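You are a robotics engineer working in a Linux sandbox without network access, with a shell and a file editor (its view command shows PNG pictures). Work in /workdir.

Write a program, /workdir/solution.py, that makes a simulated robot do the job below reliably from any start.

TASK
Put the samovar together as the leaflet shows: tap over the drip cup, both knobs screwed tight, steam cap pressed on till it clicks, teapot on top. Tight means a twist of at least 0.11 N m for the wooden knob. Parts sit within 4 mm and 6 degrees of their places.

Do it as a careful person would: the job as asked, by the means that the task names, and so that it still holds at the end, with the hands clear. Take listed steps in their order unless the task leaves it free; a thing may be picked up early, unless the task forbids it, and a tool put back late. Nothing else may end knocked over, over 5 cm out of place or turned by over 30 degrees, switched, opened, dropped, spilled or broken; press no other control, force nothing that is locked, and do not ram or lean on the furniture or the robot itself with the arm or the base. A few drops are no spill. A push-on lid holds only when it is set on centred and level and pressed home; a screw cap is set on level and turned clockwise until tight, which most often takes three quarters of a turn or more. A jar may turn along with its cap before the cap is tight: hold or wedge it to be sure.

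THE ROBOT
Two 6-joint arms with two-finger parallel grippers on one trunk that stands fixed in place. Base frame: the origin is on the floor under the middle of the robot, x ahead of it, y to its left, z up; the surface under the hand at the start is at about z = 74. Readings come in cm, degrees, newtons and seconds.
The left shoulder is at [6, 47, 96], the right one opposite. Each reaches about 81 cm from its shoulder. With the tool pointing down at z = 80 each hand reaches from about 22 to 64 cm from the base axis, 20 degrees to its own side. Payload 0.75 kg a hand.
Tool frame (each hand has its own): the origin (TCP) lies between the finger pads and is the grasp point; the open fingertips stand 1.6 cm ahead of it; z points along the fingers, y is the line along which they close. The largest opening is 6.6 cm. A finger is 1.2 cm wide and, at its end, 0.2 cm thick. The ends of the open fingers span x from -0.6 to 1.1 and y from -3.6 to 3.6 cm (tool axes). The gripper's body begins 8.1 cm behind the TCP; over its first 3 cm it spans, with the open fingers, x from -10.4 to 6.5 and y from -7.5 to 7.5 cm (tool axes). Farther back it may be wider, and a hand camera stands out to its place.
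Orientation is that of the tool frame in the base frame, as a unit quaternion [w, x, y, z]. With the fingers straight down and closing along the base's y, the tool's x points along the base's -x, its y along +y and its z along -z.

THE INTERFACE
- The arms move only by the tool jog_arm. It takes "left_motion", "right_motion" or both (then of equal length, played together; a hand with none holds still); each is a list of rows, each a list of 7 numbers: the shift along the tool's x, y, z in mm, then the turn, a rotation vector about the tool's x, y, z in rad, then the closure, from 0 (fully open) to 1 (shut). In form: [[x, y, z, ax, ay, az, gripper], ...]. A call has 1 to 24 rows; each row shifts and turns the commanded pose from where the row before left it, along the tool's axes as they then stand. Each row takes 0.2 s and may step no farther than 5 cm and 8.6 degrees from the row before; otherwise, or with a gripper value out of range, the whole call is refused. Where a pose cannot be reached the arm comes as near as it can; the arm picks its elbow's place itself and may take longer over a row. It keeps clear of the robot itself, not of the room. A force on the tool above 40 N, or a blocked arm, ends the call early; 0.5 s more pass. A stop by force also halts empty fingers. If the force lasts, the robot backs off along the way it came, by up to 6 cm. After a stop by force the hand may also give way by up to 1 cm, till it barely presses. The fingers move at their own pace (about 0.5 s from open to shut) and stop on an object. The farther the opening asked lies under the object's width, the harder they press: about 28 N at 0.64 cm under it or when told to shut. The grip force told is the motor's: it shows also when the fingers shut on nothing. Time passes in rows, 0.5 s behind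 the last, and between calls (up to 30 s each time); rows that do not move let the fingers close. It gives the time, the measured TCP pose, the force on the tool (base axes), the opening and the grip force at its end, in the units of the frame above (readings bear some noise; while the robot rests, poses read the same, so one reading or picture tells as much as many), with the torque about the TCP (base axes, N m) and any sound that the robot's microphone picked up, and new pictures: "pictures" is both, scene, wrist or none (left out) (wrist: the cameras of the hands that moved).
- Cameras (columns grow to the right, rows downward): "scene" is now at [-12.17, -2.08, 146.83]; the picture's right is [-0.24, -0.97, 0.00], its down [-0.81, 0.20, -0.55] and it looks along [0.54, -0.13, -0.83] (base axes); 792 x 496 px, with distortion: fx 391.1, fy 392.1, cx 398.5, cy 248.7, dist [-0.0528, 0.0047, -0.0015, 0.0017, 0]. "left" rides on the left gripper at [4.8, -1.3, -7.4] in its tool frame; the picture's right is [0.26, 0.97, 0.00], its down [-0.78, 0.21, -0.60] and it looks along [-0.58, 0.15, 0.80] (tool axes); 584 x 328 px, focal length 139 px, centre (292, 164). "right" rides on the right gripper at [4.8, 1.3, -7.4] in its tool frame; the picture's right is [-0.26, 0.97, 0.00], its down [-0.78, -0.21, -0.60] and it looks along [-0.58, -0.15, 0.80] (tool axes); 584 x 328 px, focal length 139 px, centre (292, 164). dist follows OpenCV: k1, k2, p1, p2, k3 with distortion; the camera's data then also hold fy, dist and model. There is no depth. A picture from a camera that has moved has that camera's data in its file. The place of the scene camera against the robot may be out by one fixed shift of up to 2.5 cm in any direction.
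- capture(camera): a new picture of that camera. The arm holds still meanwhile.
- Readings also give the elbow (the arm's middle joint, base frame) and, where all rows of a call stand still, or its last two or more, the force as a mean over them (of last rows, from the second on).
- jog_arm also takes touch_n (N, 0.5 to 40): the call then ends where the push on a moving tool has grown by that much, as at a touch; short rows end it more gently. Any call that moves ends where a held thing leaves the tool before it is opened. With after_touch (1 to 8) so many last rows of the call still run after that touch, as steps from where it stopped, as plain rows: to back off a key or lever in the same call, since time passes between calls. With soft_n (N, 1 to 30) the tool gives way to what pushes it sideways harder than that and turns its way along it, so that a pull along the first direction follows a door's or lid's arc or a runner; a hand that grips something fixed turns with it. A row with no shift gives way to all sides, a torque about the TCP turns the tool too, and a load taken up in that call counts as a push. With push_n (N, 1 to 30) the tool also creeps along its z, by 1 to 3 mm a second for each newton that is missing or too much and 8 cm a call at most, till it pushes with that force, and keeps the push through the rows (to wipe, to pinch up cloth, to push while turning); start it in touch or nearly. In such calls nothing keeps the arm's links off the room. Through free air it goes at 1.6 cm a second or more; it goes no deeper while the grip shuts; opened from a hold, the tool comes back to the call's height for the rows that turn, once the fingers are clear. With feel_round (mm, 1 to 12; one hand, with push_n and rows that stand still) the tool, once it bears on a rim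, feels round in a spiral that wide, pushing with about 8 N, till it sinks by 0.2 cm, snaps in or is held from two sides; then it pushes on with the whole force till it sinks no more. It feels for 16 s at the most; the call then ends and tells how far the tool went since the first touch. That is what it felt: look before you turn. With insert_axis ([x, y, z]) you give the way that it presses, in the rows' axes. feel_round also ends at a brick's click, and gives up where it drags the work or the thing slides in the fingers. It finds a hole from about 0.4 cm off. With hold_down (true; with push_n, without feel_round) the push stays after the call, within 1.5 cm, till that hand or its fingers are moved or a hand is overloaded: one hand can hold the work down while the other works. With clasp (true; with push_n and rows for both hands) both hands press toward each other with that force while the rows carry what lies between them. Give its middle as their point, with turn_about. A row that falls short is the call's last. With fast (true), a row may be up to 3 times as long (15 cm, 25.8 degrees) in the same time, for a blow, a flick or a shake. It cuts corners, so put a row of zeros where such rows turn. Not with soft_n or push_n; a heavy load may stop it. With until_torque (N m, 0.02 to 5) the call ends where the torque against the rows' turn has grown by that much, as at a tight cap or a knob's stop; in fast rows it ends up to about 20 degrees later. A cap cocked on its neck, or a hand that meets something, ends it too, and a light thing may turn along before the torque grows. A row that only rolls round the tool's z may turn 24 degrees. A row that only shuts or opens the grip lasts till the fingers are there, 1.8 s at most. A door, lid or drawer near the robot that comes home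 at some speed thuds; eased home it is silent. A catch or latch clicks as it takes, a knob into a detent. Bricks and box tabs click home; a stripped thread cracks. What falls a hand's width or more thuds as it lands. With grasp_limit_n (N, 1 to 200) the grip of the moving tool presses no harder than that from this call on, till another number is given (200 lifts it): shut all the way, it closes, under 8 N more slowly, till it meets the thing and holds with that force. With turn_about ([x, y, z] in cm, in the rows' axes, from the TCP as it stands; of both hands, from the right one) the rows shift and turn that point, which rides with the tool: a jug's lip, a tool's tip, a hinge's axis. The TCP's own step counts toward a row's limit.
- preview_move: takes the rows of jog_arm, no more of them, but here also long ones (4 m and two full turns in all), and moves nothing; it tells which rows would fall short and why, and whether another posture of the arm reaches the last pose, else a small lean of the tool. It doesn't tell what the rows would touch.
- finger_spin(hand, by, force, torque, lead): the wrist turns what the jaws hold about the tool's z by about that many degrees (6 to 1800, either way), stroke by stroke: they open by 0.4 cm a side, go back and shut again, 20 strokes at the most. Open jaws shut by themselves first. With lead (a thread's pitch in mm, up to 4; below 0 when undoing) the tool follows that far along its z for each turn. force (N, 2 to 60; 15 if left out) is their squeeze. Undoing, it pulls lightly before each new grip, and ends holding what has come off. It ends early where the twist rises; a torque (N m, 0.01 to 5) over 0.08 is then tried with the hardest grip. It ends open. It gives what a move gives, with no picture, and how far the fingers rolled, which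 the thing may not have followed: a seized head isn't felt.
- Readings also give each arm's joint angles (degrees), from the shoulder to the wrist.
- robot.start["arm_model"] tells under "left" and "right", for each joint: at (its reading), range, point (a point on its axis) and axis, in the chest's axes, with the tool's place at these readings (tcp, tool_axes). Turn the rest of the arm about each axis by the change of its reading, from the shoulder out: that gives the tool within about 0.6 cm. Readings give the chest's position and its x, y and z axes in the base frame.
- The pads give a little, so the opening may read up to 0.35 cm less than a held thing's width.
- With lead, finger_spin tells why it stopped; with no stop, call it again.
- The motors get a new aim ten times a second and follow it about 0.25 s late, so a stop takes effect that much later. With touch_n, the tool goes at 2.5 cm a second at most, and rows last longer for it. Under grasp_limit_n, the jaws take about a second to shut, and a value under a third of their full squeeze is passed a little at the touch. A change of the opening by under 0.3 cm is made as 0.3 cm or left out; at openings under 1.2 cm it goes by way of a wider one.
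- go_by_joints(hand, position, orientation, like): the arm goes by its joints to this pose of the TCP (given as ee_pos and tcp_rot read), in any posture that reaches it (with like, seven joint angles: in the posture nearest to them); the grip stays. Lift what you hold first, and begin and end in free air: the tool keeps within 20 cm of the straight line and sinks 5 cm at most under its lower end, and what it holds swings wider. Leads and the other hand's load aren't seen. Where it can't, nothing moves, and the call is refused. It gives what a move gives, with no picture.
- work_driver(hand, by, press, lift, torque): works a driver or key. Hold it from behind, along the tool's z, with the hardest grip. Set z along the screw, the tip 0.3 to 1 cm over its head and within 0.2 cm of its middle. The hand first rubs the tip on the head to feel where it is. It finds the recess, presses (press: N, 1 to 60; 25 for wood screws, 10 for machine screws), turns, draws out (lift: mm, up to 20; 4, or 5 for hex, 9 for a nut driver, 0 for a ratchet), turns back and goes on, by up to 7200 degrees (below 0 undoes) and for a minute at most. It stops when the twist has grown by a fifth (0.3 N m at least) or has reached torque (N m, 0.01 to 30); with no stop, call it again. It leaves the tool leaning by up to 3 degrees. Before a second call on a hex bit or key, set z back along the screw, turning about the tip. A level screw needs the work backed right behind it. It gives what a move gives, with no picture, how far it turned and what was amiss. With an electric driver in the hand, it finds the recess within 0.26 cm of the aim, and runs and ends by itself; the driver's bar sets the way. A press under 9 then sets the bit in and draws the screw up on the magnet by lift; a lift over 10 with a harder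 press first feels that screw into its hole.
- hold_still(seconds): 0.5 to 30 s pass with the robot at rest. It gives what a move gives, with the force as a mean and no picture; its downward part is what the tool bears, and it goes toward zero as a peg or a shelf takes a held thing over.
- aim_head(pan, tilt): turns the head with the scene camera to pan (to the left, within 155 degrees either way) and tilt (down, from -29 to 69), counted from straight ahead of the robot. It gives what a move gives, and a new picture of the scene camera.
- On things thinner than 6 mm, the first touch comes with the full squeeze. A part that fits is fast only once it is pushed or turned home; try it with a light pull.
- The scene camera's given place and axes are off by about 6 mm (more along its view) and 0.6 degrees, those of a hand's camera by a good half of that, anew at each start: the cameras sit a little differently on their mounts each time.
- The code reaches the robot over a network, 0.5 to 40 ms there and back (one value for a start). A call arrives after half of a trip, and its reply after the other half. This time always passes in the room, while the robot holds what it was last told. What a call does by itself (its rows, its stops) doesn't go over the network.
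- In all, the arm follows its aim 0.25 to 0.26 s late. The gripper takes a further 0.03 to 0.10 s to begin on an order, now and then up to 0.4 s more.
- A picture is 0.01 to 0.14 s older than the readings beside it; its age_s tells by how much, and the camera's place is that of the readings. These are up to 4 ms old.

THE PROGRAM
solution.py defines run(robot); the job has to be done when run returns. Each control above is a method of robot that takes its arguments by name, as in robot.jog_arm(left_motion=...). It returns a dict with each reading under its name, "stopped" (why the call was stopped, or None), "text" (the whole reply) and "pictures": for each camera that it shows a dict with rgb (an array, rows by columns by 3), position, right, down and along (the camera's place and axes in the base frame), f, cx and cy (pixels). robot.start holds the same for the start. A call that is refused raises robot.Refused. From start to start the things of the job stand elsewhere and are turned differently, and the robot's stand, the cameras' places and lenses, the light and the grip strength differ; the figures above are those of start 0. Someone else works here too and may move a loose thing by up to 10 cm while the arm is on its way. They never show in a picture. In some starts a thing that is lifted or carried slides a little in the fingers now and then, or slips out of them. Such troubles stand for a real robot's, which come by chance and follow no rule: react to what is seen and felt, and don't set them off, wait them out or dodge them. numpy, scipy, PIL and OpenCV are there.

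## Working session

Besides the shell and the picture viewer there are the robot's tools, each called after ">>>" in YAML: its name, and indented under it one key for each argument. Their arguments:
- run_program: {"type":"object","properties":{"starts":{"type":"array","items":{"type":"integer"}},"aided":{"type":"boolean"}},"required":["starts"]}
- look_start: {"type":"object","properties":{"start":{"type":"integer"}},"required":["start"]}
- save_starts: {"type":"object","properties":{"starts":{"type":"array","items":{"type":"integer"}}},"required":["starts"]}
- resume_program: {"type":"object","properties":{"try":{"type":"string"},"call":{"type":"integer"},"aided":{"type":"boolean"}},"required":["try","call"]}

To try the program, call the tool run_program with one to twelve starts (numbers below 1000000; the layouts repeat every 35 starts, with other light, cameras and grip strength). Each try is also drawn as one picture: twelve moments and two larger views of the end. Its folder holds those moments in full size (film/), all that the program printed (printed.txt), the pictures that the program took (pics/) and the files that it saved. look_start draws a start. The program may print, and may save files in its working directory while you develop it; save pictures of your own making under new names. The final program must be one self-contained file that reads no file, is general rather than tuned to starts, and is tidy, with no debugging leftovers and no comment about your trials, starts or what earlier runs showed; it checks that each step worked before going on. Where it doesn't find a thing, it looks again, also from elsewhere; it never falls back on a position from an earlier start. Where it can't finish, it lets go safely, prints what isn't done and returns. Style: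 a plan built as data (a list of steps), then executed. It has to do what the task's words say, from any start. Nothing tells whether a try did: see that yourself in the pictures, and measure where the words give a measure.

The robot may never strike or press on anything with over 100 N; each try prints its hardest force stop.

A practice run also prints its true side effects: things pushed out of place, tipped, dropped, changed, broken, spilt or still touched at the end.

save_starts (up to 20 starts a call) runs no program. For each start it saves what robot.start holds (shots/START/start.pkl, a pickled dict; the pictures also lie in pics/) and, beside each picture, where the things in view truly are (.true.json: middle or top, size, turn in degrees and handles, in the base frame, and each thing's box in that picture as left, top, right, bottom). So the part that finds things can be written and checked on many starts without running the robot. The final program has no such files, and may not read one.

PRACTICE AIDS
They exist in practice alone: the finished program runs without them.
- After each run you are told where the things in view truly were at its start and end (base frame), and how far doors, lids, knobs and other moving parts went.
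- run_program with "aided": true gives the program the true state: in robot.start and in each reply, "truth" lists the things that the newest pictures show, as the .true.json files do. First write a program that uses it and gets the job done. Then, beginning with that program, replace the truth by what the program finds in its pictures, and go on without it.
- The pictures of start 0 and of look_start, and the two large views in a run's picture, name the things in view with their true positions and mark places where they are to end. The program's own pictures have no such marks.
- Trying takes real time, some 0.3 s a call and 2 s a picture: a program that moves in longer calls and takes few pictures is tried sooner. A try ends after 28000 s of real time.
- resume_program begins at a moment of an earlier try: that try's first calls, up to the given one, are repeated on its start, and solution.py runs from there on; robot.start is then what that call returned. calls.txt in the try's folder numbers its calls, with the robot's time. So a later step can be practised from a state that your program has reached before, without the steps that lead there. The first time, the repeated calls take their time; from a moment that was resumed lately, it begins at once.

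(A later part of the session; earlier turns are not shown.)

```bash
cd /workdir/dev; cat src/85_planner.py
```

```text
# ---------------------------------------------------------------- planner
# A hold is a hand with one of a part's grips. Costs tell how awkward a hold is; inf where it can't be had.

Leg = namedtuple('Leg', 'cost hand grips grip goal final')
NO_LEG = Leg(np.inf, *[None] * 5)
RELAY_COST, WAITING_COST = 4., 20.
RELAY_WEIGHTS = {'urn': 3, 'tap key': 2, 'ring lid': 1.5}
HANDOVER_WEIGHTS = {'urn': 5, 'first knob': .8, 'second knob': .8}
STUD_REACH, EASY_REACH = 54., 61.
MOST_MOVED = 12.  # cm that a missing part may be from where it was last seen
PLACES = np.random.default_rng(0).uniform((22, -56, -180), (60, 56, 180), (1800, 3))


def reach_costs(hand, tools, rise, opening, load):
    """For an arm that comes straight down to each tool pose."""
    balls, tilts = hand_balls(opening), np.degrees(np.arccos(np.clip(-tools[..., 2, 2], -1, 1)))
    handy = (abs(tools[..., 2, 1]) < .14) & (tilts < 60)
    handy[handy] = (tools[handy][:, 2, :3] @ balls[:, :3].T - balls[:, 3]).min(1, initial=0) + tools[handy][:, 2, 3] > TABLE + .05
    joints = solve(hand, np.array([tools[handy], raised(tools[handy], rise)]))
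    slack = leeway(joints).min(0)
    costs = np.full(tilts.shape, np.inf)
    costs[handy] = (np.where(slack > 3, 2.5 * np.exp(-slack / 7), np.inf) + .5 * (tilts[handy] / 40) ** 2
                    + .2 * (joints[0, :, 3] / 45) ** 2)
    if load > HEAVY:
        excess = torques(hand, joints[0], load)[:, 1] - MOST_TORQUE
        costs[handy] += np.where(excess < 0, 3 * np.exp(excess / .4), np.inf)
    return costs


def room_costs(hand, tools, rise, opening, things):
    """For the open hand that comes straight down to each tool pose among things."""
    joints = solve(hand, np.array([raised(tools, height) for height in np.linspace(0, rise, 3)]))
    points, radii = arm_balls(hand, joints, hand_balls(opening))
    gaps = clearance(points, radii, things, False, 2.5).min(0)
    return np.where((gaps > .1) & (clearance(points[0], radii, []) > .05), 3 * np.exp(-gaps / .6), np.inf)


def swing_costs(hand, tools, others):
    """A slanted hand that rolls far between two poses tilts its load on the way, and a heavy one swings in the fingers."""
    roll = solve(hand, tools)[..., 3::2].sum(-1) - solve(hand, others)[..., 3::2].sum(-1)
    tilts = np.degrees(np.arccos(np.clip(-tools[..., 2, 2], -1, 1)))
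    return np.where(tilts * (1 - np.cos(np.radians(roll) / 2)) > 13, np.inf, 0)


def heavy(name):
    return PARTS[name].grips[0].load > HEAVY


def carrying_costs(name, poses, other):
    """The costs by pose and hold of carrying a part between each pose and the other one."""
    if not heavy(name):
        return np.zeros((len(poses), 1))
    return np.hstack([swing_costs(hand, poses[:, None] @ grips.tools, other @ grips.tools)
                      for hand, grips in itertools.product(HANDS, PARTS[name].grips)])


def holds(name):
    return [(hand, grips, tool) for hand in HANDS for grips in PARTS[name].grips for tool in grips.tools]


def holding_costs(name, poses, things=None, rise=0., most_load=np.inf):
    """The costs by the part's pose, its turn and the hold. Without things, only the reach counts."""
    turned, tables = poses[:, None] @ turn(Z, PARTS[name].turns), []
    for hand, grips in itertools.product(HANDS, PARTS[name].grips):
        tools, height = turned[:, :, None] @ grips.tools, max(rise, grips.rise)
        costs = reach_costs(hand, tools, height, grips.opening, min(grips.load, most_load))
        if things is not None and np.isfinite(costs).any():
            costs[np.isfinite(costs)] += room_costs(hand, tools[np.isfinite(costs)], height, grips.opening, things)
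        tables.append(costs + grips.drawback)
    return np.concatenate(tables, -1)


def seating_costs(name, seat, things):
    costs = holding_costs(name, seat[None], things, STEPS[name].depth + 2.5)[0]
    if STEPS[name].finish == 'screw':
        costs[:, [tool[2, 2] > -.999 for _, _, tool in holds(name)]] = np.inf
    return costs


def cheapest_route(stops, ends):
    """The cost, the first hold and the rows of the cheapest way on from row 0.

    For each place, stops holds the costs by hold, and ends the cost of going from there straight to the seat.
    """
    worth = ends
    for _ in range(3):
        arrivals = stops + RELAY_COST + worth[:, None]
        departures = stops + arrivals[1:].min(0)
        worth = np.minimum(ends, departures.min(1))
    rows = [0]
    while worth[rows[-1]] < ends[rows[-1]]:
        rows.append(1 + arrivals[1:, departures[rows[-1]].argmin()].argmin())
    return worth[0], departures[0].argmin(), rows


def make_leg(name, cost, hold, picks, puts, goal, final):
    """The leg with this hold, turned as suits best at its two ends."""
    hand, grips, tool = holds(name)[hold]
    first, last = (PARTS[name].turns[costs[:, hold].argmin()] for costs in (picks, puts))
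    return Leg(cost, hand, grips, turn(Z, first) @ tool, goal @ turn(Z, last - first), final)


def slid(start, end, shares):
    step = between(start, end) * [1, 1, 0, 0, 0, 1]
    return np.array([nudge(start, step * share) for share in shares])


def gaps_to(name, poses, things, enough=4.):
    """How near a part would come to things in each of these poses; below 0 also where it would cover one."""
    balls, middles = shape_balls(PARTS[name].shape), np.reshape([middle_of(*thing) for thing in things], (-1, 3))
    covering = shape_gaps(PARTS[name].shape, apply(inv(poses), middles)).min(-1, initial=enough)
    return np.minimum(covering, clearance(apply(poses, balls[:, :3]), balls[:, 3], things, False, enough))


def stacked(name, site):
    """Where a part ends if the foot stands at site."""
    step = STEPS[name]
    return site if step.onto is None else stacked(step.onto, site) @ shift(step.seat)


class Planner(Surveyor):
    """Chooses where the samovar is built, and how each part gets there."""

    def __init__(self, robot):
        super().__init__(robot)
        self.site, self.done, self.failed = None, [], []

    def loose(self):
        return [name for name in STEPS if name not in self.done]

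    def seat(self, name):
        """Where a part is to end, reckoned from what is in place under it."""
        step = STEPS[name]
        if step.onto is None:
            return self.site
        return (self.belief.pose(step.onto) if step.onto in self.done else self.seat(step.onto)) @ shift(step.seat)

    def foot_astray(self):
        """Whether the foot, set up but not yet under the urn, has left its site."""
        if 'foot' not in self.done or 'urn' in self.belief.riders('foot'):
            return False
        moved = between(self.site, self.belief.pose('foot'))
        return 'foot' not in self.known or norm(moved[:2]) > 2 or abs(moved[5]) > np.radians(10)

    def standing_costs(self, name, poses):
        """A part's base has to be on the table, and the rest of it had better be over it."""
        points = shape_balls(PARTS[name].shape)[:, :3]
        base, whole = (apply(poses, some[cv2.convexHull(np.float32(some[:, :2]), returnPoints=False)[:, 0]])
                       for some in (points[points[:, 1] > -6.5], points))
        firm, ahead = self.table_margins(base) > 1, whole[..., 0].min(-1) - PLATFORM_FRONT
        costs = .4 * np.maximum(-self.table_margins(whole), 0) + np.maximum(2 - ahead, 0)
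        return np.where(firm & (ahead > 1), costs, np.inf)

    def sliding_costs(self, name, goals, room):
        """What it takes to slide a part to each goal and to clear so much room round it."""
        paths = np.array([slid(self.belief.pose(name), goal, np.linspace(.1, 1, 8)) for goal in goals])
        costs = self.standing_costs(name, paths[:, 2:]).max(1)
        costs[norm(goals - self.belief.pose(name), axis=(1, 2)) < .01] = 0
        for other, (shape, pose) in zip(self.known, self.things()):
            if other not in (name, *self.belief.riders(name)):
                swept = gaps_to(name, paths, [(shape, pose)]).min(1) < 1.5
                covered = norm(goals[:, :2, 3] - pose[:2, 3], axis=1) < room + shape.radius
                weight = RELAY_WEIGHTS.get(other, 1) if other in self.loose() else 20
                costs += RELAY_COST * weight * (swept | covered & (other not in ('ash pan', 'grate', 'urn', 'leaflet'))) * (shape is not KNOB)
        return costs

    def building_cost(self, site, picks):
        """What it takes to bring all parts onto a foot at this site."""
        cost, things = 0, self.things(STEPS) + [(FOOT, site)]
        for name in self.loose()[1:]:
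            puts = seating_costs(name, stacked(name, site), things).min(0)
            own_side = np.repeat(np.isfinite(picks[name]).reshape(2, -1).any(1), len(puts) // 2)
            relay = RELAY_COST * (RELAY_WEIGHTS.get(name, 1) + ~own_side * HANDOVER_WEIGHTS.get(name, .2)) + min(picks[name].min(), 5)
            cost += (np.minimum(picks[name], relay) + puts).min()
            things = things + [(PARTS[name].shape, stacked(name, site))]
            if np.isinf(cost):
                break
        return cost

    def pair_knobs(self, site):
        """Give each knob the stud on its side."""
        knobs = [step.part for step in PLAN if step.finish == 'screw' and step.part in self.loose()]
        sides = np.array([(self.belief.pose(name)[1, 3], stacked(name, site)[1, 3]) for name in knobs])
        if len(knobs) == 2 and np.diff(sides, axis=0).prod() < 0:
            self.belief.swap(*knobs)

    def choose_site(self, reluctance):
        """Choose the place for the foot at which all can be done with the least ado. False: it stands there.

        Any slide costs at least reluctance, and a very short one is no choice, since the foot would not follow it.
        """
        start = self.belief.pose('foot')
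        grid = np.array(list(itertools.product(np.arange(27, 52.), np.arange(-24, 25., 2), range(-165, 166, 15))))
        sites = np.vstack([start[None], placed_at(grid + [0, 0, heading(start[:3, 0])], UPRIGHT)])
        shoulders = np.array([SHOULDERS[hand][:2] for hand in HANDS])
        reaches = norm(apply(sites, np.c_[STUDS + [SOCKET], [0] * 3])[..., None, :2] - shoulders, axis=-1).min(-1)
        ways = norm(grid[:, :2] - start[:2, 3], axis=1) + abs(grid[:, 2]) / .9
        effort = np.r_[0, np.where(ways > 1.5, reluctance + ways / 10, np.inf)]
        effort += np.exp((reaches - STUD_REACH - [0, 0, 4]) / .7).sum(1)
        guess = self.standing_costs('foot', sites)
        for name in self.loose()[1:]:
            shoulder = shoulders[norm(shoulders - self.belief.pose(name)[:2, 3], axis=1).argmin()]
            excess = norm(sites[:, :2, 3] - shoulder, axis=1) - EASY_REACH + 4 * (name == 'urn')
            guess += np.clip(excess / 2, 0, RELAY_COST) * RELAY_WEIGHTS.get(name, 1)
        best = np.union1d(np.argsort(effort + guess)[:400], 0)
        guess[best] -= self.standing_costs('foot', sites[best]).clip(0, 99)
        effort[best] += self.sliding_costs('foot', sites[best], 13)
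        self.pair_knobs(start)
        picks = {name: holding_costs(name, self.lifting_place(name)[None], self.things(STEPS))[0].min(0) for name in STEPS}
        costs = {}
        for k in [0, *best[np.argsort((effort + guess)[best])][:60]]:
            if len(costs) < 14 or np.isinf(min(costs.values())):
                costs[k] = effort[k] + self.building_cost(sites[k], picks)
        if np.isinf(min(costs.values())):
            raise Trouble('no place on the table is fit to build on')
        self.site = sites[min(costs, key=costs.get)]
        self.pair_knobs(self.site)
        return min(costs, key=costs.get) > 0

    def lifting_place(self, name):
        """Where a part is best lifted from: where it stands or, for a heavy one that is too far out, a place nearby."""
        start = self.belief.pose(name)
        if not heavy(name):
            return start
        steps = np.array([(0, 0, 0)] + list(itertools.product(range(-12, 1, 2), range(-8, 9, 2), [0])))
        goals = np.array([shift(step) @ start for step in steps])
        costs = holding_costs(name, goals).min((1, 2))
        costs[1:] += 2 + norm(steps[1:], axis=1) / 10 + self.sliding_costs(name, goals[1:], -np.inf)
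        return goals[costs.argmin()]

    def spots(self, name, without=()):
        """Free places on the table for a part, upright or no farther from that than it is now, and what speaks against each."""
        pose = self.belief.pose(name)
        poses = placed_at(PLACES, UPRIGHT)
        rests = [rest for rest in PARTS[name].rests + PARTS[name].falls if 45 < lean(rest) < lean(pose) + 10]
        if self.toppled[name]:
            rests = [rest for rest in rests if abs(wrap(heading(rest[2]) - heading(pose[2]))) < 15]
        for k, rest in enumerate(rests):
            poses[k::3] = placed_at(PLACES[k::3], rest)
        margins = self.table_margins(apply(poses, shape_balls(PARTS[name].shape)[:, :3]))
        gaps = gaps_to(name, poses, self.things([name, *without]), 8)
        costs = 2 * np.exp(-gaps / 3) + 3 * np.exp(-margins / 7) + norm(poses[:, :3, 3] - pose[:3, 3], axis=1) / 150
        if self.missing():
            costs += MOST_MOVED - gaps_to(name, poses, [(PARTS[lost].shape, self.belief.pose(lost)) for lost in self.missing()], MOST_MOVED)
        free = np.flatnonzero(np.minimum(gaps, margins) > 2)[:400]
        return poses[free], costs[free]

    def retry_costs(self, name):
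        """By a part's turn and the hold: what speaks against taking it from about a tool pose that has failed before."""
        tools = self.belief.pose(name) @ turn(Z, PARTS[name].turns)[:, None] @ np.array([tool for _, _, tool in holds(name)])
        return sum(2 * np.exp(-norm((tools - tool) * [1, 1, 1, .3], axis=(-1, -2)) ** 2) for tool in self.failed)

    def next_leg(self, name, without=(), keep_clear=()):
        """The first leg of the cheapest way to a part's seat.

        The last leg is planned for the time when the part's turn comes, and starts outside keep_clear; where
        no such leg can be had, the part only waits outside it, within reach. A toppled part is first stood up.
        """
        earlier = list(itertools.takewhile(lambda other: other != name, self.loose()))
        built = [(PARTS[other].shape, self.seat(other)) for other in earlier]
        now, then = self.things([name, *without]), self.things([name, *without, *earlier]) + built
        puts = seating_costs(name, self.seat(name), self.things(self.loose()) + built if earlier else now)

        def last_legs(poses, costs):
            gaps = gaps_to(name, poses, built + list(keep_clear))[:, None]
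            ready = (gaps > 1.2) & ((poses[:, 2, 2:3] > .9) | (not self.toppled[name]))
            crowding = np.where(ready, 3 * np.exp((1.2 - gaps) / .7), np.inf)
            onward = carrying_costs(name, poses, self.seat(name)) + puts.min(0)
            return costs.min(1) + crowding + np.minimum(onward, WAITING_COST if keep_clear else np.inf)

        start = self.belief.pose(name)[None]
        picks = holding_costs(name, start, then) + self.retry_costs(name)
        direct = last_legs(start, picks).min()
        last = make_leg(name, direct, last_legs(start, picks).argmin(), picks[0], puts, self.seat(name), True)
        if direct < RELAY_COST + puts.min() + 2 or np.isinf(puts.min()):
            return last if np.isfinite(direct) else NO_LEG
        spots, drawbacks = self.spots(name, without)
        spots, drawbacks = np.vstack([start, spots]), np.r_[0, drawbacks]
        stops = holding_costs(name, spots) + drawbacks[:, None, None] / 2
        ends, unsure, rows = last_legs(spots, stops).min(1), set(range(len(spots))), [0]
        swings = carrying_costs(name, spots, start)
        while unsure & set(rows):
            for row in unsure & set(rows):
                extra = drawbacks[row] / 2 if row else self.retry_costs(name)
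                stops[row] = holding_costs(name, spots[row, None], now)[0] + extra
                ends[row] = last_legs(spots[row, None], holding_costs(name, spots[row, None], then) + extra).min()
                unsure.remove(row)
            cost, hold, rows = cheapest_route(stops.min(1) + swings, ends)
        if len(rows) > 1:
            return make_leg(name, cost, hold, stops[0], stops[rows[1]], spots[rows[1]], False)
        return last if np.isfinite(direct) else NO_LEG

    def slide_leg(self, name, goal, without=()):
        """The leg that slides a part as far toward a goal as one grip allows."""
        start, around = self.belief.pose(name), self.things([name, *without])
        for share in (1, .7, .5, .3, .2):
            path = slid(start, goal, np.linspace(0, share, 5))
            worst = holding_costs(name, path, around, most_load=HEAVY).max(0) + self.retry_costs(name)
            if worst.min() < 6:
                break
        return make_leg(name, worst.min(), worst.min(0).argmin(), worst, worst, path[-1], share == 1)

    def leg_aside(self, name, leg):
        """The leg to a free place on the table for a part that is in the hand, away from the end of the leg that has failed."""
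        spots, costs = self.spots(name)
        tools = spots @ leg.grip
        costs += RELAY_COST * (norm(spots[:, :2, 3] - leg.goal[:2, 3], axis=1) < 8)
        costs += reach_costs(leg.hand, tools, leg.grips.rise, leg.grips.opening, leg.grips.load)
        if heavy(name):
            costs += swing_costs(leg.hand, tools, self.arms[leg.hand].tool)
        near = np.isfinite(costs)
        if near.any():
            costs[near] += room_costs(leg.hand, tools[near], leg.grips.rise, leg.grips.opening, self.things([name]))
        if np.isinf(costs.min(initial=np.inf)):
            raise Trouble(f'no room to put the {name} down')
        return leg._replace(goal=spots[costs.argmin()], final=False)

    def blocker(self, name, plan, room):
        """A loose part in a room (shape, pose) that has to go before plan(without) finds a leg for this one, if there is any."""
        gaps = {other: gaps_to(other, self.belief.pose(other)[None], [room])[0] for other in self.loose() if other not in (name, 'foot')}
        others = sorted((other for other in gaps if gaps[other] < 1.2),
                        key=lambda other: norm((self.belief.pose(other) - room[1])[:2, 3]) - PARTS[other].shape.radius)
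        for count, other in enumerate(others, 1):
            if np.isfinite(plan(others[:count]).cost):
                return other
        return None
```

```bash
cd /workdir/dev; sed -n 100,134p src/50_parts.py; cat src/70_arm.py
```

```text
    outlines=key_outline, screen=[(0, 0, .9, 0, 3), (0, 0, 1.6, 3, 6.3)])
LID = Shape(
    3.4, [ring(8.1, .9, WARM), ring(7.56, 1, LINE), ring(3.97, 1, LINE), ring(2.55, 3.4, DARK), ring(.27, 1.84, DARK, at=NIPPLE)],
    [(0, 0, 8.1, 0, 1, 2.55), (0, 0, 2.95, 1, 3.4, 2.55), (*NIPPLE, .5, 1, 1.9)] + [(*at, .3, 1, 1.7) for at in STUDS],
    opaque=[(0, 0, 2.45, 1, 3.3), (0, 0, 2.9, 1.1, 2.9)], outlines=lambda eye: stud_outlines(eye, ()))
LID_RINGS = Shape(3.4, LID.edges[:-1], LID.solid, LID.opaque)
KNOB = Shape(
    3.6, [ring(1.01, .13, GLINT, 1)], [(0, 0, 1.05, 0, 1.3), (0, 0, 1.25, 1.3, 3.6)],
    opaque=[(0, 0, .95, .05, 1.6), (0, 0, 1.18, 1.65, 3.05)], outlines=knob_outline)
CAP_PROFILE = [(.89, 0), (.92, 1.59), (.43, 2.1)]
CAP = Shape(2.1, [ring(.95, 1.59, BRIGHT, 1)], [(0, 0, .95, 0, 2.1)], outlines=lambda eye: [outline(CAP_PROFILE, WARM, eye)])
FALLEN_CAP = Shape(
    2.1, [ring(.92, 1.67, EITHER, 1), ring(.36, 2.1, EITHER), ring(.64, 0, EITHER, facing=-Z), ring(.92, 0, EITHER, facing=-Z)],
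    CAP.solid, outlines=CAP.outlines)
CAP_BEFORE_BRASS = Shape(
    2.1, [ring(.95, 1.59, EITHER, 1), ring(.43, 2.1, EITHER)], CAP.solid, outlines=lambda eye: [outline(CAP_PROFILE, EITHER, eye)])
CROWN = Shape(
    4.5, [ring(4.25, 4.5, WARM), ring(2.57, 3.19, DARK)],
    [(0, 0, 4.25, 3.2, 4.5, 4.05), (0, 0, 4.25, 2.8, 3.2, 2.55), (0, 0, 2.9, 0, 2.8, 2.55)],
    screen=[(0, 0, 4.35, 2.8, 4.5), (0, 0, 3, 0, 2.8)])
TEAPOT = Shape(
    7.9, [ring(2.78, 7.95, BRIGHT, -1), ring(2.34, 7.91, DARK, 1), ring(2.37, 6.8, DARK, -1)],
    [(0, 0, 4.55, 2, 5.4), (0, 0, 3.4, 0, 2), (0, 0, 3.7, 5.4, 6.3), (0, 0, 2.7, 6.3, 7.9, 2.24), (5.3, 0, 1, 2.5, 4.5),
     (6.8, 0, 1.1, 4, 7.8), (-4.8, 0, .9, 2.4, 6.9), (-6.5, 0, 1, 2.8, 6.9)],
    opaque=[(0, 0, 1.9, 1, 6), (0, 0, 4.2, 2.6, 5.2)], outlines=teapot_outline)
TEAPOT_LID = Shape(
    3.3, [ring(2.8, .7, BRIGHT, -1), ring(2.8, .6, BRIGHT, 1), ring(2.59, .87, LINE, 1)],
    [(0, 0, 2.1, 0, .6), (0, 0, 2.8, .6, 1), (0, 0, 1.8, 1, 1.5), (0, 0, .78, 1.5, 3.3)], opaque=[(0, 0, .8, 1.5, 3.3)])
BLOCK = Shape(
    2.2, [line(side @ [-a, b, 2.2], side @ [a, b, 2.2], side @ Y, WARM, -side @ Y)
          for side, a, b in [(turn(Z, angle)[:3, :3], *((3, 2), (2, 3))[angle // 90 % 2]) for angle in (0, 90, 180, 270)]],
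    [(x, 0, 2.5, 0, 2.2) for x in (-1.3, 1.3)])
LEAFLET = Shape(
    27., [np.zeros((0, 13))], [(x, y, radius, bottom, top) for y, radius, bottom, top in ((0, 10.5, 0, 9), (1, 7.5, 9, 18), (2, 4.5, 18, 27))
                               for x in np.linspace(radius - 22, 22 - radius, 7)] + [(x, -7, 3.5, 0, 9) for x in (-19, 19)])
# ---------------------------------------------------------------- arm

SAG = np.array([0, -.1, -.5, -.1, .17, 0])  # degrees by which each joint rests off its aim
FRICTION = np.array([.15, .23, .3, .2, .15, .2])  # degrees by which it trails its aim
SAG_PER_TORQUE = np.array([0, .19, .29, .5, .3, 0])
FRICTION_PER_TORQUE = np.array([0, .09, .02, 0, 0, 0])
HEAVY = 4.5  # N of load from which the arm goes slowly, and bears no more while it slides a thing
BEARING = 14.  # N of upward force that tell of a touch, whatever the friction
JUMP = np.array([.07, .1, .12, .16, .14, .12])  # scatter of the place where a joint sticks again


class Trouble(Exception):
    """Something went wrong that a new try may mend."""


class Arm:
    """Moves one arm, making up for the sag and the friction of its joints."""

    def __init__(self, hand, call, belief):
        self.hand, self.call, self.belief = hand, call, belief
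        self.closure = self.load = self.upthrust = 0.
        self.lose_aim()

    @property
    def joints(self):
        return self.belief.joints[self.hand]

    @property
    def tool(self):
        return self.belief.pose(self.hand)

    def aims_for(self, wanted, ways=0):
        """The aims that bring the joints to these readings from the sides given, or hold them there."""
        strain = torques(self.hand, wanted, self.load)
        friction = np.diff(self.lags, axis=0)[0] / 2 + FRICTION_PER_TORQUE * abs(strain)
        return wanted - self.lags.mean(0) - SAG_PER_TORQUE * strain + ways * friction

    def lose_aim(self):
        """After a stop the commanded pose is known only roughly, and the lags learnt on the way may be wrong."""
        self.aim, self.adrift = self.joints, True
        self.lags = np.array([SAG - FRICTION, SAG + FRICTION])

    def jump(self, joints):
        """Command these joints outright; only for free air."""
        tool = chain(self.hand, joints)[-1]
        self.call('go_by_joints', hand=self.hand, position=tool[:3, 3].tolist(),
                  orientation=np.roll(Rotation.from_matrix(tool[:3, :3]).as_quat(), 1).tolist(),
                  like=np.insert(joints * READING_SIGNS[self.hand], 2, 0).tolist())
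        self.aim, self.adrift = joints, False

    def send(self, aims, **options):
        """Play one row for each set of joint aims, or several where that is too far for one."""
        aims = np.vstack([self.aim, np.clip(aims, *END_STOPS)])
        counts = 1 + (row_counts(self.hand, aims) / 1.2 * np.diff(aims, axis=0)[:, :5].any(1)).astype(int)
        aims = np.vstack([np.linspace(start, end, count + 1)[1:] for start, end, count in zip(aims, aims[1:], counts)])
        for piece in np.array_split(aims, np.ceil(len(aims) / 24)):
            tools = chain(self.hand, np.vstack([self.aim, piece]))[-1]
            steps = inv(tools[:-1]) @ tools[1:]
            rows = np.c_[steps[:, :3, 3] * 10, Rotation.from_matrix(steps[:, :3, :3]).as_rotvec(), [self.closure] * len(steps)]
            reply = self.call('jog_arm', **{self.hand + '_motion': rows.tolist()}, **options)
            self.aim, self.upthrust = piece[-1], reply.get(self.hand + '_mean force', reply[self.hand + '_contact_force'])[2]
            if reply['stopped'] or 'out of reach' in reply['text']:
                self.lose_aim()
                raise Trouble(f"the {self.hand} arm was stopped: {reply['stopped'] or 'out of reach'}")
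        return reply

    def follow(self, wanted, moving=None, free=True):
        """Pass through these joint readings, a row each. In free air the lags are learnt from the outcome."""
        steps = np.diff(np.vstack([self.joints, wanted]), axis=0)
        way = abs(steps).sum(0)
        ways = np.sign(steps) * (way > .1 if moving is None else moving)
        aims = self.aims_for(wanted, ways)
        self.send(np.vstack([aims, aims[-1]]))
        if free:
            miss = np.clip(self.joints - wanted[-1], -2, 2) * .7
            self.lags += miss * np.array([ways[-1] > 0, ways[-1] < 0]) + miss * (way > 3) * np.array([ways[-1] < 0, ways[-1] > 0])
            band = np.clip(np.diff(self.lags, axis=0)[0] / 2, .3 * FRICTION, 2 * FRICTION + .3)
            self.lags = np.where(ways[-1] > 0, self.lags[0] + band, self.lags[1] - band) + np.array([-band, band])

    def travel(self, stretches):
        """Pass along rows of joint readings, easing in and out of each."""
        if self.adrift:
            self.jump(self.aim)
        for stretch in stretches:
            gone = np.r_[0, row_counts(self.hand, stretch).cumsum()]
            rows = int(gone[-1] * (3 if self.load > HEAVY else 1.5)) + 2
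            pieces = rows // 24 + 1
            for piece in range(pieces):
                marks = gone[-1] * (piece + eased(min(rows // pieces + 1, 23))) / pieces
                self.follow(np.array([np.interp(marks, gone, angles) for angles in stretch.T]).T)

    def glide(self, tool, pace=.8, free=True):
        """Go straight to a true pose nearby, by about pace cm a row."""
        start, step = self.tool, between(self.tool, tool)
        rows = min(int(max(norm(step[:3]), 15 * norm(step[3:])) / pace) + 1, 23)
        wanted = np.array([self.belief.readings_for(self.hand, nudge(start, step * share)) for share in eased(rows)])
        if abs(np.diff(np.vstack([self.joints, wanted]), axis=0)).max() > 12:
            raise Trouble('a straight move would swing the arm')
        self.follow(wanted, free=free)

    def settle(self, tool, point=(0, 0, 0), across=.08, up=.15, tries=12):
        """Inch on till a point of the tool's frame lies where this pose puts it, stirring few joints each time."""
        weights = 1 / np.r_[across, across, up, np.radians([.7] * 3)]
        for _ in range(tries):
            miss = between(self.tool @ shift(point), tool @ shift(point)) * weights
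            if max(norm(miss[:2]), abs(miss[2]), norm(miss[3:])) < 1 or self.upthrust > BEARING:
                return
            slopes = self.belief.slopes(self.hand, (self.tool @ shift(point))[:3, 3])
            slopes = slopes[:, self.belief.slots[self.hand]][:, LASTING] * weights[:, None]
            choices = []
            for moving in np.array(list(itertools.product((0, 1), repeat=6))[1:]):
                used = slopes * moving
                change = np.linalg.solve(used.T @ used + .3 * np.eye(6), used.T @ miss)
                choices.append((norm(used @ change - miss) ** 2 + .5 * norm(used * JUMP) ** 2, change, moving))
            _, change, moving = min(choices, key=lambda choice: choice[0])
            before = self.joints  #dev
            self.follow(self.joints[None] + change, moving)
            say('      inch', miss / weights * [1, 1, 1, 57, 57, 57], 'want', change, 'got', self.joints - before)  #dev

    def before_dip(self, tool, height):
        """The pose about so high over this one from which a dip leads to it."""
        slopes = jacobian(chain(self.hand, solve(self.hand, tool)))[:, 1]
        return nudge(tool, slopes * height / slopes[2])

    def dip(self, drop, resistance=6.):
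        """Sink by the shoulder alone, which strays least. False: the hand met resistance (N), which ends the move."""
        start, aim = self.tool[2, 3], self.aims_for(self.joints, np.eye(6)[1])
        asked, forces, behind = 0., [], []
        while start - self.tool[2, 3] < drop:
            asked += .2
            self.send(np.array([self.lowered(aim, asked)] * 3))
            forces.append(self.upthrust)
            behind.append(asked - start + self.tool[2, 3])
            say(f'      dip {asked:.1f} {start - self.tool[2, 3]:.2f} F {forces[-1]}')  #dev
            if len(forces) > 2 and forces[-1] - np.median(forces[:-2]) > resistance and behind[-1] > behind[-3] + .2 or behind[-1] > 1.6:
                return False
        return len(forces) < 3 or np.mean(forces[-2:]) - forces[0] < resistance

    def lowered(self, aim, drop):
        """These aims with the shoulder's changed so that the tool sinks by drop."""
        return aim - np.eye(6)[1] * drop / jacobian(chain(self.hand, self.joints))[2, 1]

    def roll(self, angle, others=None, **options):
        """Turn the last joint alone; where other aims are given for the rest, these are taken up with its first few degrees."""
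        if others is not None:
            self.send(np.r_[others, np.clip(angle, self.aim[5] - 6, self.aim[5] + 6)][None])
        rows = int(np.ceil(abs(angle - self.aim[5]) / 23 - 1e-6))
        if rows:
            self.send(np.linspace(self.aim, np.r_[self.aim[:5], angle], rows + 1)[1:], **options)

    def bear(self, load, joints=None):
        """Change smoothly to bearing this load, where the arm is or at the given readings."""
        self.load = load
        aim = self.aims_for(self.joints if joints is None else joints)
        rows = min(int(norm((aim - self.aim) * JOINT_SWEEP) / .7) + 1, 22)
        self.send(np.vstack([np.linspace(self.aim, aim, rows + 1)[1:], aim, aim]))

    def set_fingers(self, opening, **options):
        """Open or shut the fingers; returns the opening that they reach."""
        self.closure = float(np.clip(1 - opening / WIDEST, 0, 1))
        return self.send(np.array([self.aim] * 3), **options)[self.hand + '_width']


def row_counts(hand, joints):
    """How many rows it takes at a good pace from each set of joint angles to the next."""
    steps = strides(chain(hand, joints)[-1])
    return np.maximum(norm(steps[:, :3], axis=1) / 3.6, norm(steps[:, 3:], axis=1) / .1)


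def eased(count):
    shares = np.arange(1, count + 1) / count
    return shares * shares * (3 - 2 * shares)
```

```bash
cd /workdir/dev; cat fin.py; for r in 052 053 054 055 056 057 059 060 062; do ls -d ../runs/${r}_* >/dev/null 2>&1 && python3 fin.py $r 2>/dev/null | cut -c1-220; done | tail -n 70
```

```text
# fin.py RUN: final true misfits from the last truth in the log
exec(open('lib.py').read())
for d in sorted(glob.glob('/workdir/runs/'+sys.argv[1]+'*')):
    try: L,V=pickle.load(open(d+'/log.pkl','rb'))
    except: continue
    T={}
    for l in L[-60:]:
        if l:
            for t in l[2].get('truth',[]): T[t['name']]=t
    P={TN[n]:(tpose(t),t) for n,t in T.items() if n in TN};out=[]
    for n,on in (('urn','foot'),('tap key','urn'),('ring lid','urn'),('crown','ring lid'),('teapot','crown'),('teapot','urn'),('teapot lid','teapot')):
        if n in P and on in P:
            o=inv(P[on][0])@P[n][0];s=STEPS[n].seat
            out.append(f"{n[-6:]}/{on[-4:]} {norm(o[:2,3]-s[:2]):.2f} z{o[2,3]-s[2]:.1f} y{heading(o[:3,0]):.0f} t{P[n][1]['tilt']}")
    print(d[-3:],' | '.join(out))
243 urn/foot 0.10 z0.0 y-6 t0 | ap key/urn 0.11 z-0.0 y-177 t0 | ng lid/urn 0.07 z-0.0 y-3 t0 | crown/ lid 46.79 z-21.2 y90 t0 | teapot/rown 16.28 z-3.2 y-4 t0 | teapot/urn 49.09 z-8.6 y83 t0 | ot lid/apot 19.50 z-7.3 y2
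241 urn/foot 0.02 z-0.0 y-2 t0 | ap key/urn 0.08 z0.0 y-180 t0 | ng lid/urn 0.08 z0.0 y2 t0 | crown/ lid 41.61 z-21.2 y-157 t0 | teapot/rown 24.34 z-3.2 y-101 t0 | teapot/urn 27.22 z-8.6 y104 t0 | ot lid/apot 69.53 z-7.3
241 urn/foot 0.02 z-0.0 y-2 t0 | ap key/urn 0.13 z0.0 y-179 t0 | ng lid/urn 0.30 z0.0 y1 t0 | crown/ lid 41.40 z-21.2 y-156 t0 | teapot/rown 24.34 z-3.2 y-101 t0 | teapot/urn 27.22 z-8.6 y104 t0 | ot lid/apot 69.53 z-7.3
246 urn/foot 0.12 z-0.0 y1 t0 | ap key/urn 0.12 z0.0 y-0 t0 | ng lid/urn 0.14 z0.0 y-0 t0 | crown/ lid 46.04 z-21.2 y-57 t0 | teapot/rown 22.66 z-3.2 y74 t0 | teapot/urn 45.49 z-8.6 y17 t0 | ot lid/apot 16.74 z-7.3 y18 t
235 urn/foot 29.19 z-5.4 y16 t0 | ap key/urn 27.82 z-4.2 y-53 t0 | ng lid/urn 46.32 z-12.4 y-18 t0 | crown/ lid 17.40 z-3.4 y-27 t0 | teapot/rown 16.92 z-3.2 y-129 t0 | teapot/urn 69.64 z-3.2 y-174 t0 | ot lid/apot 14.22
236 urn/foot 26.49 z-5.4 y2 t0 | ap key/urn 22.24 z-4.2 y-65 t0 | ng lid/urn 42.41 z-12.4 y-3 t0 | crown/ lid 18.87 z-3.4 y-99 t0 | teapot/rown 17.91 z-3.2 y118 t0 | teapot/urn 74.23 z-3.2 y16 t0 | ot lid/apot 13.06 z-7.
237 urn/foot 31.57 z-5.4 y89 t0 | ap key/urn 33.65 z-4.2 y-10 t0 | ng lid/urn 49.81 z-12.4 y12 t0 | crown/ lid 27.05 z-3.4 y30 t0 | teapot/rown 19.15 z-3.2 y-75 t0 | teapot/urn 77.28 z-3.2 y-33 t0 | ot lid/apot 16.72 z-7
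238 urn/foot 36.04 z-5.4 y-162 t0 | ap key/urn 26.52 z-4.2 y-85 t0 | ng lid/urn 53.89 z-12.4 y104 t0 | crown/ lid 15.90 z-3.4 y-14 t0 | teapot/rown 12.99 z-3.2 y-86 t0 | teapot/urn 73.87 z-3.2 y4 t0 | ot lid/apot 14.37 z
236 urn/foot 33.90 z-6.5 y-5 t43 | ap key/urn 15.11 z-3.1 y-58 t0 | ng lid/urn 50.46 z-11.3 y4 t0 | crown/ lid 18.87 z-3.4 y-99 t0 | teapot/rown 17.91 z-3.2 y118 t0 | teapot/urn 81.67 z-2.1 y23 t0 | ot lid/apot 13.06 z-7
237 urn/foot 31.57 z-5.4 y89 t0 | ap key/urn 33.65 z-4.2 y-10 t0 | ng lid/urn 49.40 z-12.4 y12 t0 | crown/ lid 15.56 z-3.4 y156 t0 | teapot/rown 15.70 z-3.2 y159 t0 | teapot/urn 77.28 z-3.2 y-33 t0 | ot lid/apot 16.72 z-
247 urn/foot 0.16 z-0.0 y0 t0 | ap key/urn 0.06 z0.0 y180 t0 | ng lid/urn 0.24 z0.0 y-2 t0 | crown/ lid 0.20 z-0.0 y71 t0 | teapot/rown 0.27 z0.0 y-69 t0 | teapot/urn 0.15 z15.8 y0 t0 | ot lid/apot 0.04 z-0.1 y157 t0
248 urn/foot 0.20 z-0.0 y-2 t0 | ap key/urn 0.14 z0.0 y0 t0 | ng lid/urn 0.10 z0.0 y0 t0 | crown/ lid 0.14 z-0.0 y151 t0 | teapot/rown 0.13 z0.0 y-150 t0 | teapot/urn 0.06 z15.8 y1 t0 | ot lid/apot 0.06 z-0.1 y125 t0
249 urn/foot 0.18 z-0.0 y-2 t0 | ap key/urn 0.09 z0.0 y1 t0 | ng lid/urn 0.08 z0.0 y-1 t0 | crown/ lid 0.00 z-0.0 y-99 t0 | teapot/rown 0.13 z0.0 y100 t0 | teapot/urn 0.16 z15.8 y0 t0 | ot lid/apot 0.04 z-0.1 y-45 t0
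250 urn/foot 22.93 z-5.5 y115 t11 | ap key/urn 16.45 z-3.5 y137 t81 | ng lid/urn 40.65 z-12.3 y-129 t0 | crown/ lid 20.39 z-3.4 y52 t0 | teapot/rown 16.22 z-3.2 y-84 t0 | teapot/urn 63.05 z-3.1 y-161 t0 | ot lid/apot 83.
251 urn/foot 0.05 z-0.0 y1 t0 | ap key/urn 0.06 z0.0 y179 t0 | ng lid/urn 0.22 z0.0 y-2 t0 | crown/ lid 0.20 z-0.0 y80 t0 | teapot/rown 0.25 z0.0 y-78 t0 | teapot/urn 0.16 z15.8 y-0 t0 | ot lid/apot 0.06 z-0.1 y-22 t0
252 urn/foot 0.17 z-0.0 y-1 t0 | ap key/urn 0.04 z0.0 y-0 t0 | ng lid/urn 0.17 z0.0 y-0 t0 | crown/ lid 0.10 z-0.0 y-79 t0 | teapot/rown 0.16 z0.0 y79 t0 | teapot/urn 0.20 z15.8 y-0 t0 | ot lid/apot 0.10 z-0.1 y5 t0
253 urn/foot 0.08 z0.0 y-1 t0 | ap key/urn 0.06 z-0.0 y-0 t0 | ng lid/urn 0.20 z-0.0 y-1 t0 | crown/ lid 0.10 z-0.0 y-99 t0 | teapot/rown 0.14 z0.0 y99 t0 | teapot/urn 0.15 z15.8 y-1 t0 | ot lid/apot 0.14 z-0.1 y-133 t0
254 urn/foot 0.10 z-0.0 y1 t0 | ap key/urn 0.07 z0.0 y-0 t0 | ng lid/urn 0.03 z0.0 y-0 t0 | crown/ lid 0.10 z-0.0 y-6 t0 | teapot/rown 0.11 z0.0 y6 t0 | teapot/urn 0.02 z15.8 y-0 t0 | ot lid/apot 0.11 z-0.1 y80 t0
255 urn/foot 0.05 z0.0 y-1 t0 | ap key/urn 0.03 z-0.0 y-1 t0 | ng lid/urn 0.18 z-0.0 y1 t0 | crown/ lid 0.20 z-0.0 y-105 t0 | teapot/rown 0.25 z0.0 y105 t0 | teapot/urn 0.17 z15.8 y1 t0 | ot lid/apot 0.05 z-0.1 y-82 t0
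256 urn/foot 0.03 z0.0 y-2 t0 | ap key/urn 0.06 z-0.0 y1 t0 | ng lid/urn 0.07 z-0.0 y0 t0 | crown/ lid 0.00 z-0.0 y54 t0 | teapot/rown 0.27 z0.0 y-54 t0 | teapot/urn 0.21 z15.8 y0 t0 | ot lid/apot 0.05 z-0.1 y-169 t0
260 urn/foot 24.65 z-5.4 y175 t0 | ap key/urn 20.42 z-4.2 y-143 t0 | ng lid/urn 44.51 z-12.4 y0 t0 | crown/ lid 27.44 z-3.4 y124 t0 | teapot/rown 19.18 z-3.2 y-34 t0 | teapot/urn 62.20 z-3.2 y90 t0 | ot lid/apot 12.34 z-
267 urn/foot 0.12 z-0.0 y0 t0 | ap key/urn 0.07 z0.0 y1 t0 | ng lid/urn 0.21 z0.0 y-1 t0 | crown/ lid 0.10 z-0.0 y-12 t0 | teapot/rown 0.11 z0.0 y14 t0 | teapot/urn 0.11 z15.8 y1 t0 | ot lid/apot 0.11 z-0.1 y-105 t0
268 urn/foot 0.06 z-0.0 y0 t0 | ap key/urn 0.07 z0.0 y179 t0 | ng lid/urn 0.13 z0.0 y-1 t0 | crown/ lid 0.20 z-0.0 y102 t0 | teapot/rown 0.25 z0.0 y-102 t0 | teapot/urn 0.22 z15.8 y-1 t0 | ot lid/apot 0.18 z-0.1 y17 t0
269 urn/foot 0.05 z-0.0 y-2 t0 | ap key/urn 0.05 z0.0 y4 t0 | ng lid/urn 0.05 z0.0 y0 t0 | crown/ lid 0.14 z-0.0 y138 t0 | teapot/rown 0.04 z0.0 y-138 t0 | teapot/urn 0.13 z15.8 y0 t0 | ot lid/apot 0.10 z-0.1 y-129 t0
270 urn/foot 0.10 z-0.0 y0 t0 | ap key/urn 0.11 z0.0 y-2 t0 | ng lid/urn 0.22 z0.0 y0 t0 | crown/ lid 0.20 z-0.0 y61 t0 | teapot/rown 0.18 z0.0 y-62 t0 | teapot/urn 0.11 z15.8 y-1 t0 | ot lid/apot 0.11 z-0.1 y131 t0
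271 urn/foot 0.16 z-0.0 y-1 t0 | ap key/urn 0.04 z0.0 y-180 t0 | ng lid/urn 0.17 z0.0 y0 t0 | crown/ lid 0.10 z-0.0 y30 t0 | teapot/rown 35.97 z-21.7 y-44 t67 | teapot/urn 35.86 z-5.9 y-14 t67 | ot lid/apot 18.00 z-7.9 y
272 urn/foot 0.13 z-0.0 y1 t0 | ap key/urn 0.08 z0.0 y-1 t0 | ng lid/urn 0.16 z0.0 y1 t0 | crown/ lid 0.22 z-0.0 y119 t0 | teapot/rown 0.10 z0.0 y-120 t0 | teapot/urn 0.04 z15.8 y-0 t0 | ot lid/apot 0.04 z-0.1 y70 t0
273 urn/foot 0.05 z-0.0 y-0 t0 | ap key/urn 0.03 z0.0 y-179 t0 | ng lid/urn 0.11 z0.0 y1 t0 | crown/ lid 0.22 z-0.0 y45 t0 | teapot/rown 0.36 z0.0 y-46 t0 | teapot/urn 0.24 z15.8 y-0 t0 | ot lid/apot 0.10 z-0.1 y47 t0
274 urn/foot 0.23 z-0.0 y-1 t0 | ap key/urn 0.15 z0.0 y-180 t0 | ng lid/urn 0.22 z0.0 y-2 t0 | crown/ lid 0.10 z-0.0 y-96 t0 | teapot/rown 0.25 z0.0 y100 t0 | teapot/urn 0.26 z15.8 y2 t0 | ot lid/apot 0.12 z-0.1 y62 t0
275 urn/foot 0.13 z-0.0 y-1 t0 | ap key/urn 0.07 z0.0 y-180 t0 | ng lid/urn 0.18 z0.0 y-2 t0 | crown/ lid 0.10 z-0.0 y174 t0 | teapot/rown 0.24 z0.0 y-172 t0 | teapot/urn 0.12 z15.8 y0 t0 | ot lid/apot 0.04 z-0.1 y93 t0
276 urn/foot 0.08 z-0.0 y0 t0 | ap key/urn 0.05 z0.0 y179 t0 | ng lid/urn 0.18 z0.0 y0 t0 | crown/ lid 0.14 z-0.0 y169 t0 | teapot/rown 0.04 z0.0 y-169 t0 | teapot/urn 0.08 z15.8 y0 t0 | ot lid/apot 0.10 z-0.1 y-158 t0
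277 urn/foot 0.06 z0.0 y1 t0 | ap key/urn 0.04 z-0.0 y-0 t0 | ng lid/urn 0.11 z-0.0 y-0 t0 | crown/ lid 0.10 z-0.0 y-35 t0 | teapot/rown 0.20 z0.0 y33 t0 | teapot/urn 0.22 z15.8 y-2 t0 | ot lid/apot 0.06 z-0.1 y81 t0
278 urn/foot 0.10 z-0.0 y-1 t0 | ap key/urn 0.04 z0.0 y179 t0 | ng lid/urn 0.05 z0.0 y-0 t0 | crown/ lid 0.10 z-0.0 y179 t0 | teapot/rown 0.18 z0.0 y-179 t0 | teapot/urn 0.21 z15.8 y-0 t0 | ot lid/apot 0.10 z-0.1 y-141 t
285 urn/foot 0.08 z0.0 y-2 t0 | ap key/urn 0.07 z-0.0 y-179 t0 | ng lid/urn 0.20 z-0.0 y1 t0 | crown/ lid 0.20 z-0.0 y165 t0 | teapot/rown 0.34 z0.0 y-165 t0 | teapot/urn 0.33 z15.8 y1 t0 | ot lid/apot 0.06 z-0.1 y53 t0
286 urn/foot 0.17 z-0.0 y-0 t0 | ap key/urn 0.13 z0.0 y-1 t0 | ng lid/urn 0.20 z0.0 y1 t0 | crown/ lid 0.14 z-0.0 y85 t0 | teapot/rown 0.17 z0.0 y-86 t0 | teapot/urn 0.25 z15.8 y-0 t0 | ot lid/apot 0.08 z-0.1 y85 t0
287 urn/foot 0.14 z-0.0 y0 t0 | ap key/urn 2.12 z-9.1 y72 t73 | ng lid/urn 24.33 z-17.8 y-23 t0 | crown/ lid 19.34 z-3.4 y-19 t0 | teapot/rown 15.78 z-3.2 y-125 t0 | teapot/urn 43.34 z-8.6 y-167 t0 | ot lid/apot 14.55 z-
288 urn/foot 31.63 z-5.4 y75 t0 | ap key/urn 17.26 z-4.2 y159 t0 | ng lid/urn 53.93 z-12.4 y-103 t0 | crown/ lid 19.28 z-3.4 y-54 t0 | teapot/rown 56.43 z-3.2 y-167 t0 | teapot/urn 16.47 z-3.2 y36 t0 | ot lid/apot 66.02 
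289 urn/foot 0.03 z-0.0 y1 t0 | ap key/urn 0.06 z0.0 y0 t0 | ng lid/urn 0.10 z0.0 y2 t0 | crown/ lid 0.00 z-0.0 y-50 t0 | teapot/rown 40.76 z-19.0 y116 t106 | teapot/urn 40.76 z-3.2 y68 t106 | ot lid/apot 54.48 z17.3 y78
290 urn/foot 0.12 z-0.0 y-1 t0 | ap key/urn 0.11 z0.0 y1 t0 | ng lid/urn 0.30 z0.0 y2 t0 | crown/ lid 0.10 z-0.0 y131 t0 | teapot/rown 0.12 z0.0 y-133 t0 | teapot/urn 0.21 z15.8 y-0 t0 | ot lid/apot 0.18 z-0.1 y-126 t0
291 urn/foot 0.12 z-0.0 y0 t0 | ap key/urn 0.07 z0.0 y-180 t0 | ng lid/urn 0.12 z0.0 y-2 t0 | crown/ lid 0.10 z-0.0 y-99 t0 | teapot/rown 0.26 z0.0 y102 t0 | teapot/urn 0.21 z15.8 y1 t0 | ot lid/apot 0.11 z-0.1 y-111 t0
292 urn/foot 0.11 z-0.0 y0 t0 | ap key/urn 0.13 z0.0 y0 t0 | ng lid/urn 0.22 z0.0 y-1 t0 | crown/ lid 0.14 z-0.0 y8 t0 | teapot/rown 0.19 z0.0 y-7 t0 | teapot/urn 0.25 z15.8 y0 t0 | ot lid/apot 0.24 z-0.1 y-178 t0
293 urn/foot 0.11 z-0.0 y1 t0 | ap key/urn 0.12 z0.0 y-1 t0 | ng lid/urn 0.02 z0.0 y-0 t0 | crown/ lid 0.10 z-0.0 y-70 t0 | teapot/rown 0.13 z0.0 y68 t0 | teapot/urn 0.05 z15.8 y-2 t0 | ot lid/apot 0.04 z-0.1 y-82 t0
294 urn/foot 0.05 z-0.0 y-0 t0 | ap key/urn 0.03 z0.0 y-179 t0 | ng lid/urn 0.20 z0.0 y-3 t0 | crown/ lid 0.10 z-0.0 y146 t0 | teapot/rown 0.14 z0.0 y-142 t0 | teapot/urn 0.24 z15.8 y1 t0 | ot lid/apot 0.10 z-0.1 y138 t0
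295 urn/foot 0.16 z-0.0 y-0 t0 | ap key/urn 0.02 z0.0 y179 t0 | ng lid/urn 0.20 z0.0 y1 t0 | crown/ lid 0.14 z-0.0 y102 t0 | teapot/rown 0.47 z0.0 y-102 t0 | teapot/urn 0.58 z15.8 y1 t0 | ot lid/apot 0.14 z-0.1 y8 t0
296 urn/foot 0.06 z-0.0 y-0 t0 | ap key/urn 0.11 z0.0 y180 t0 | ng lid/urn 0.12 z0.0 y-0 t0 | crown/ lid 0.10 z-0.0 y-145 t0 | teapot/rown 0.05 z0.0 y145 t0 | teapot/urn 0.09 z15.8 y-0 t0 | ot lid/apot 0.06 z-0.1 y-109 t
```

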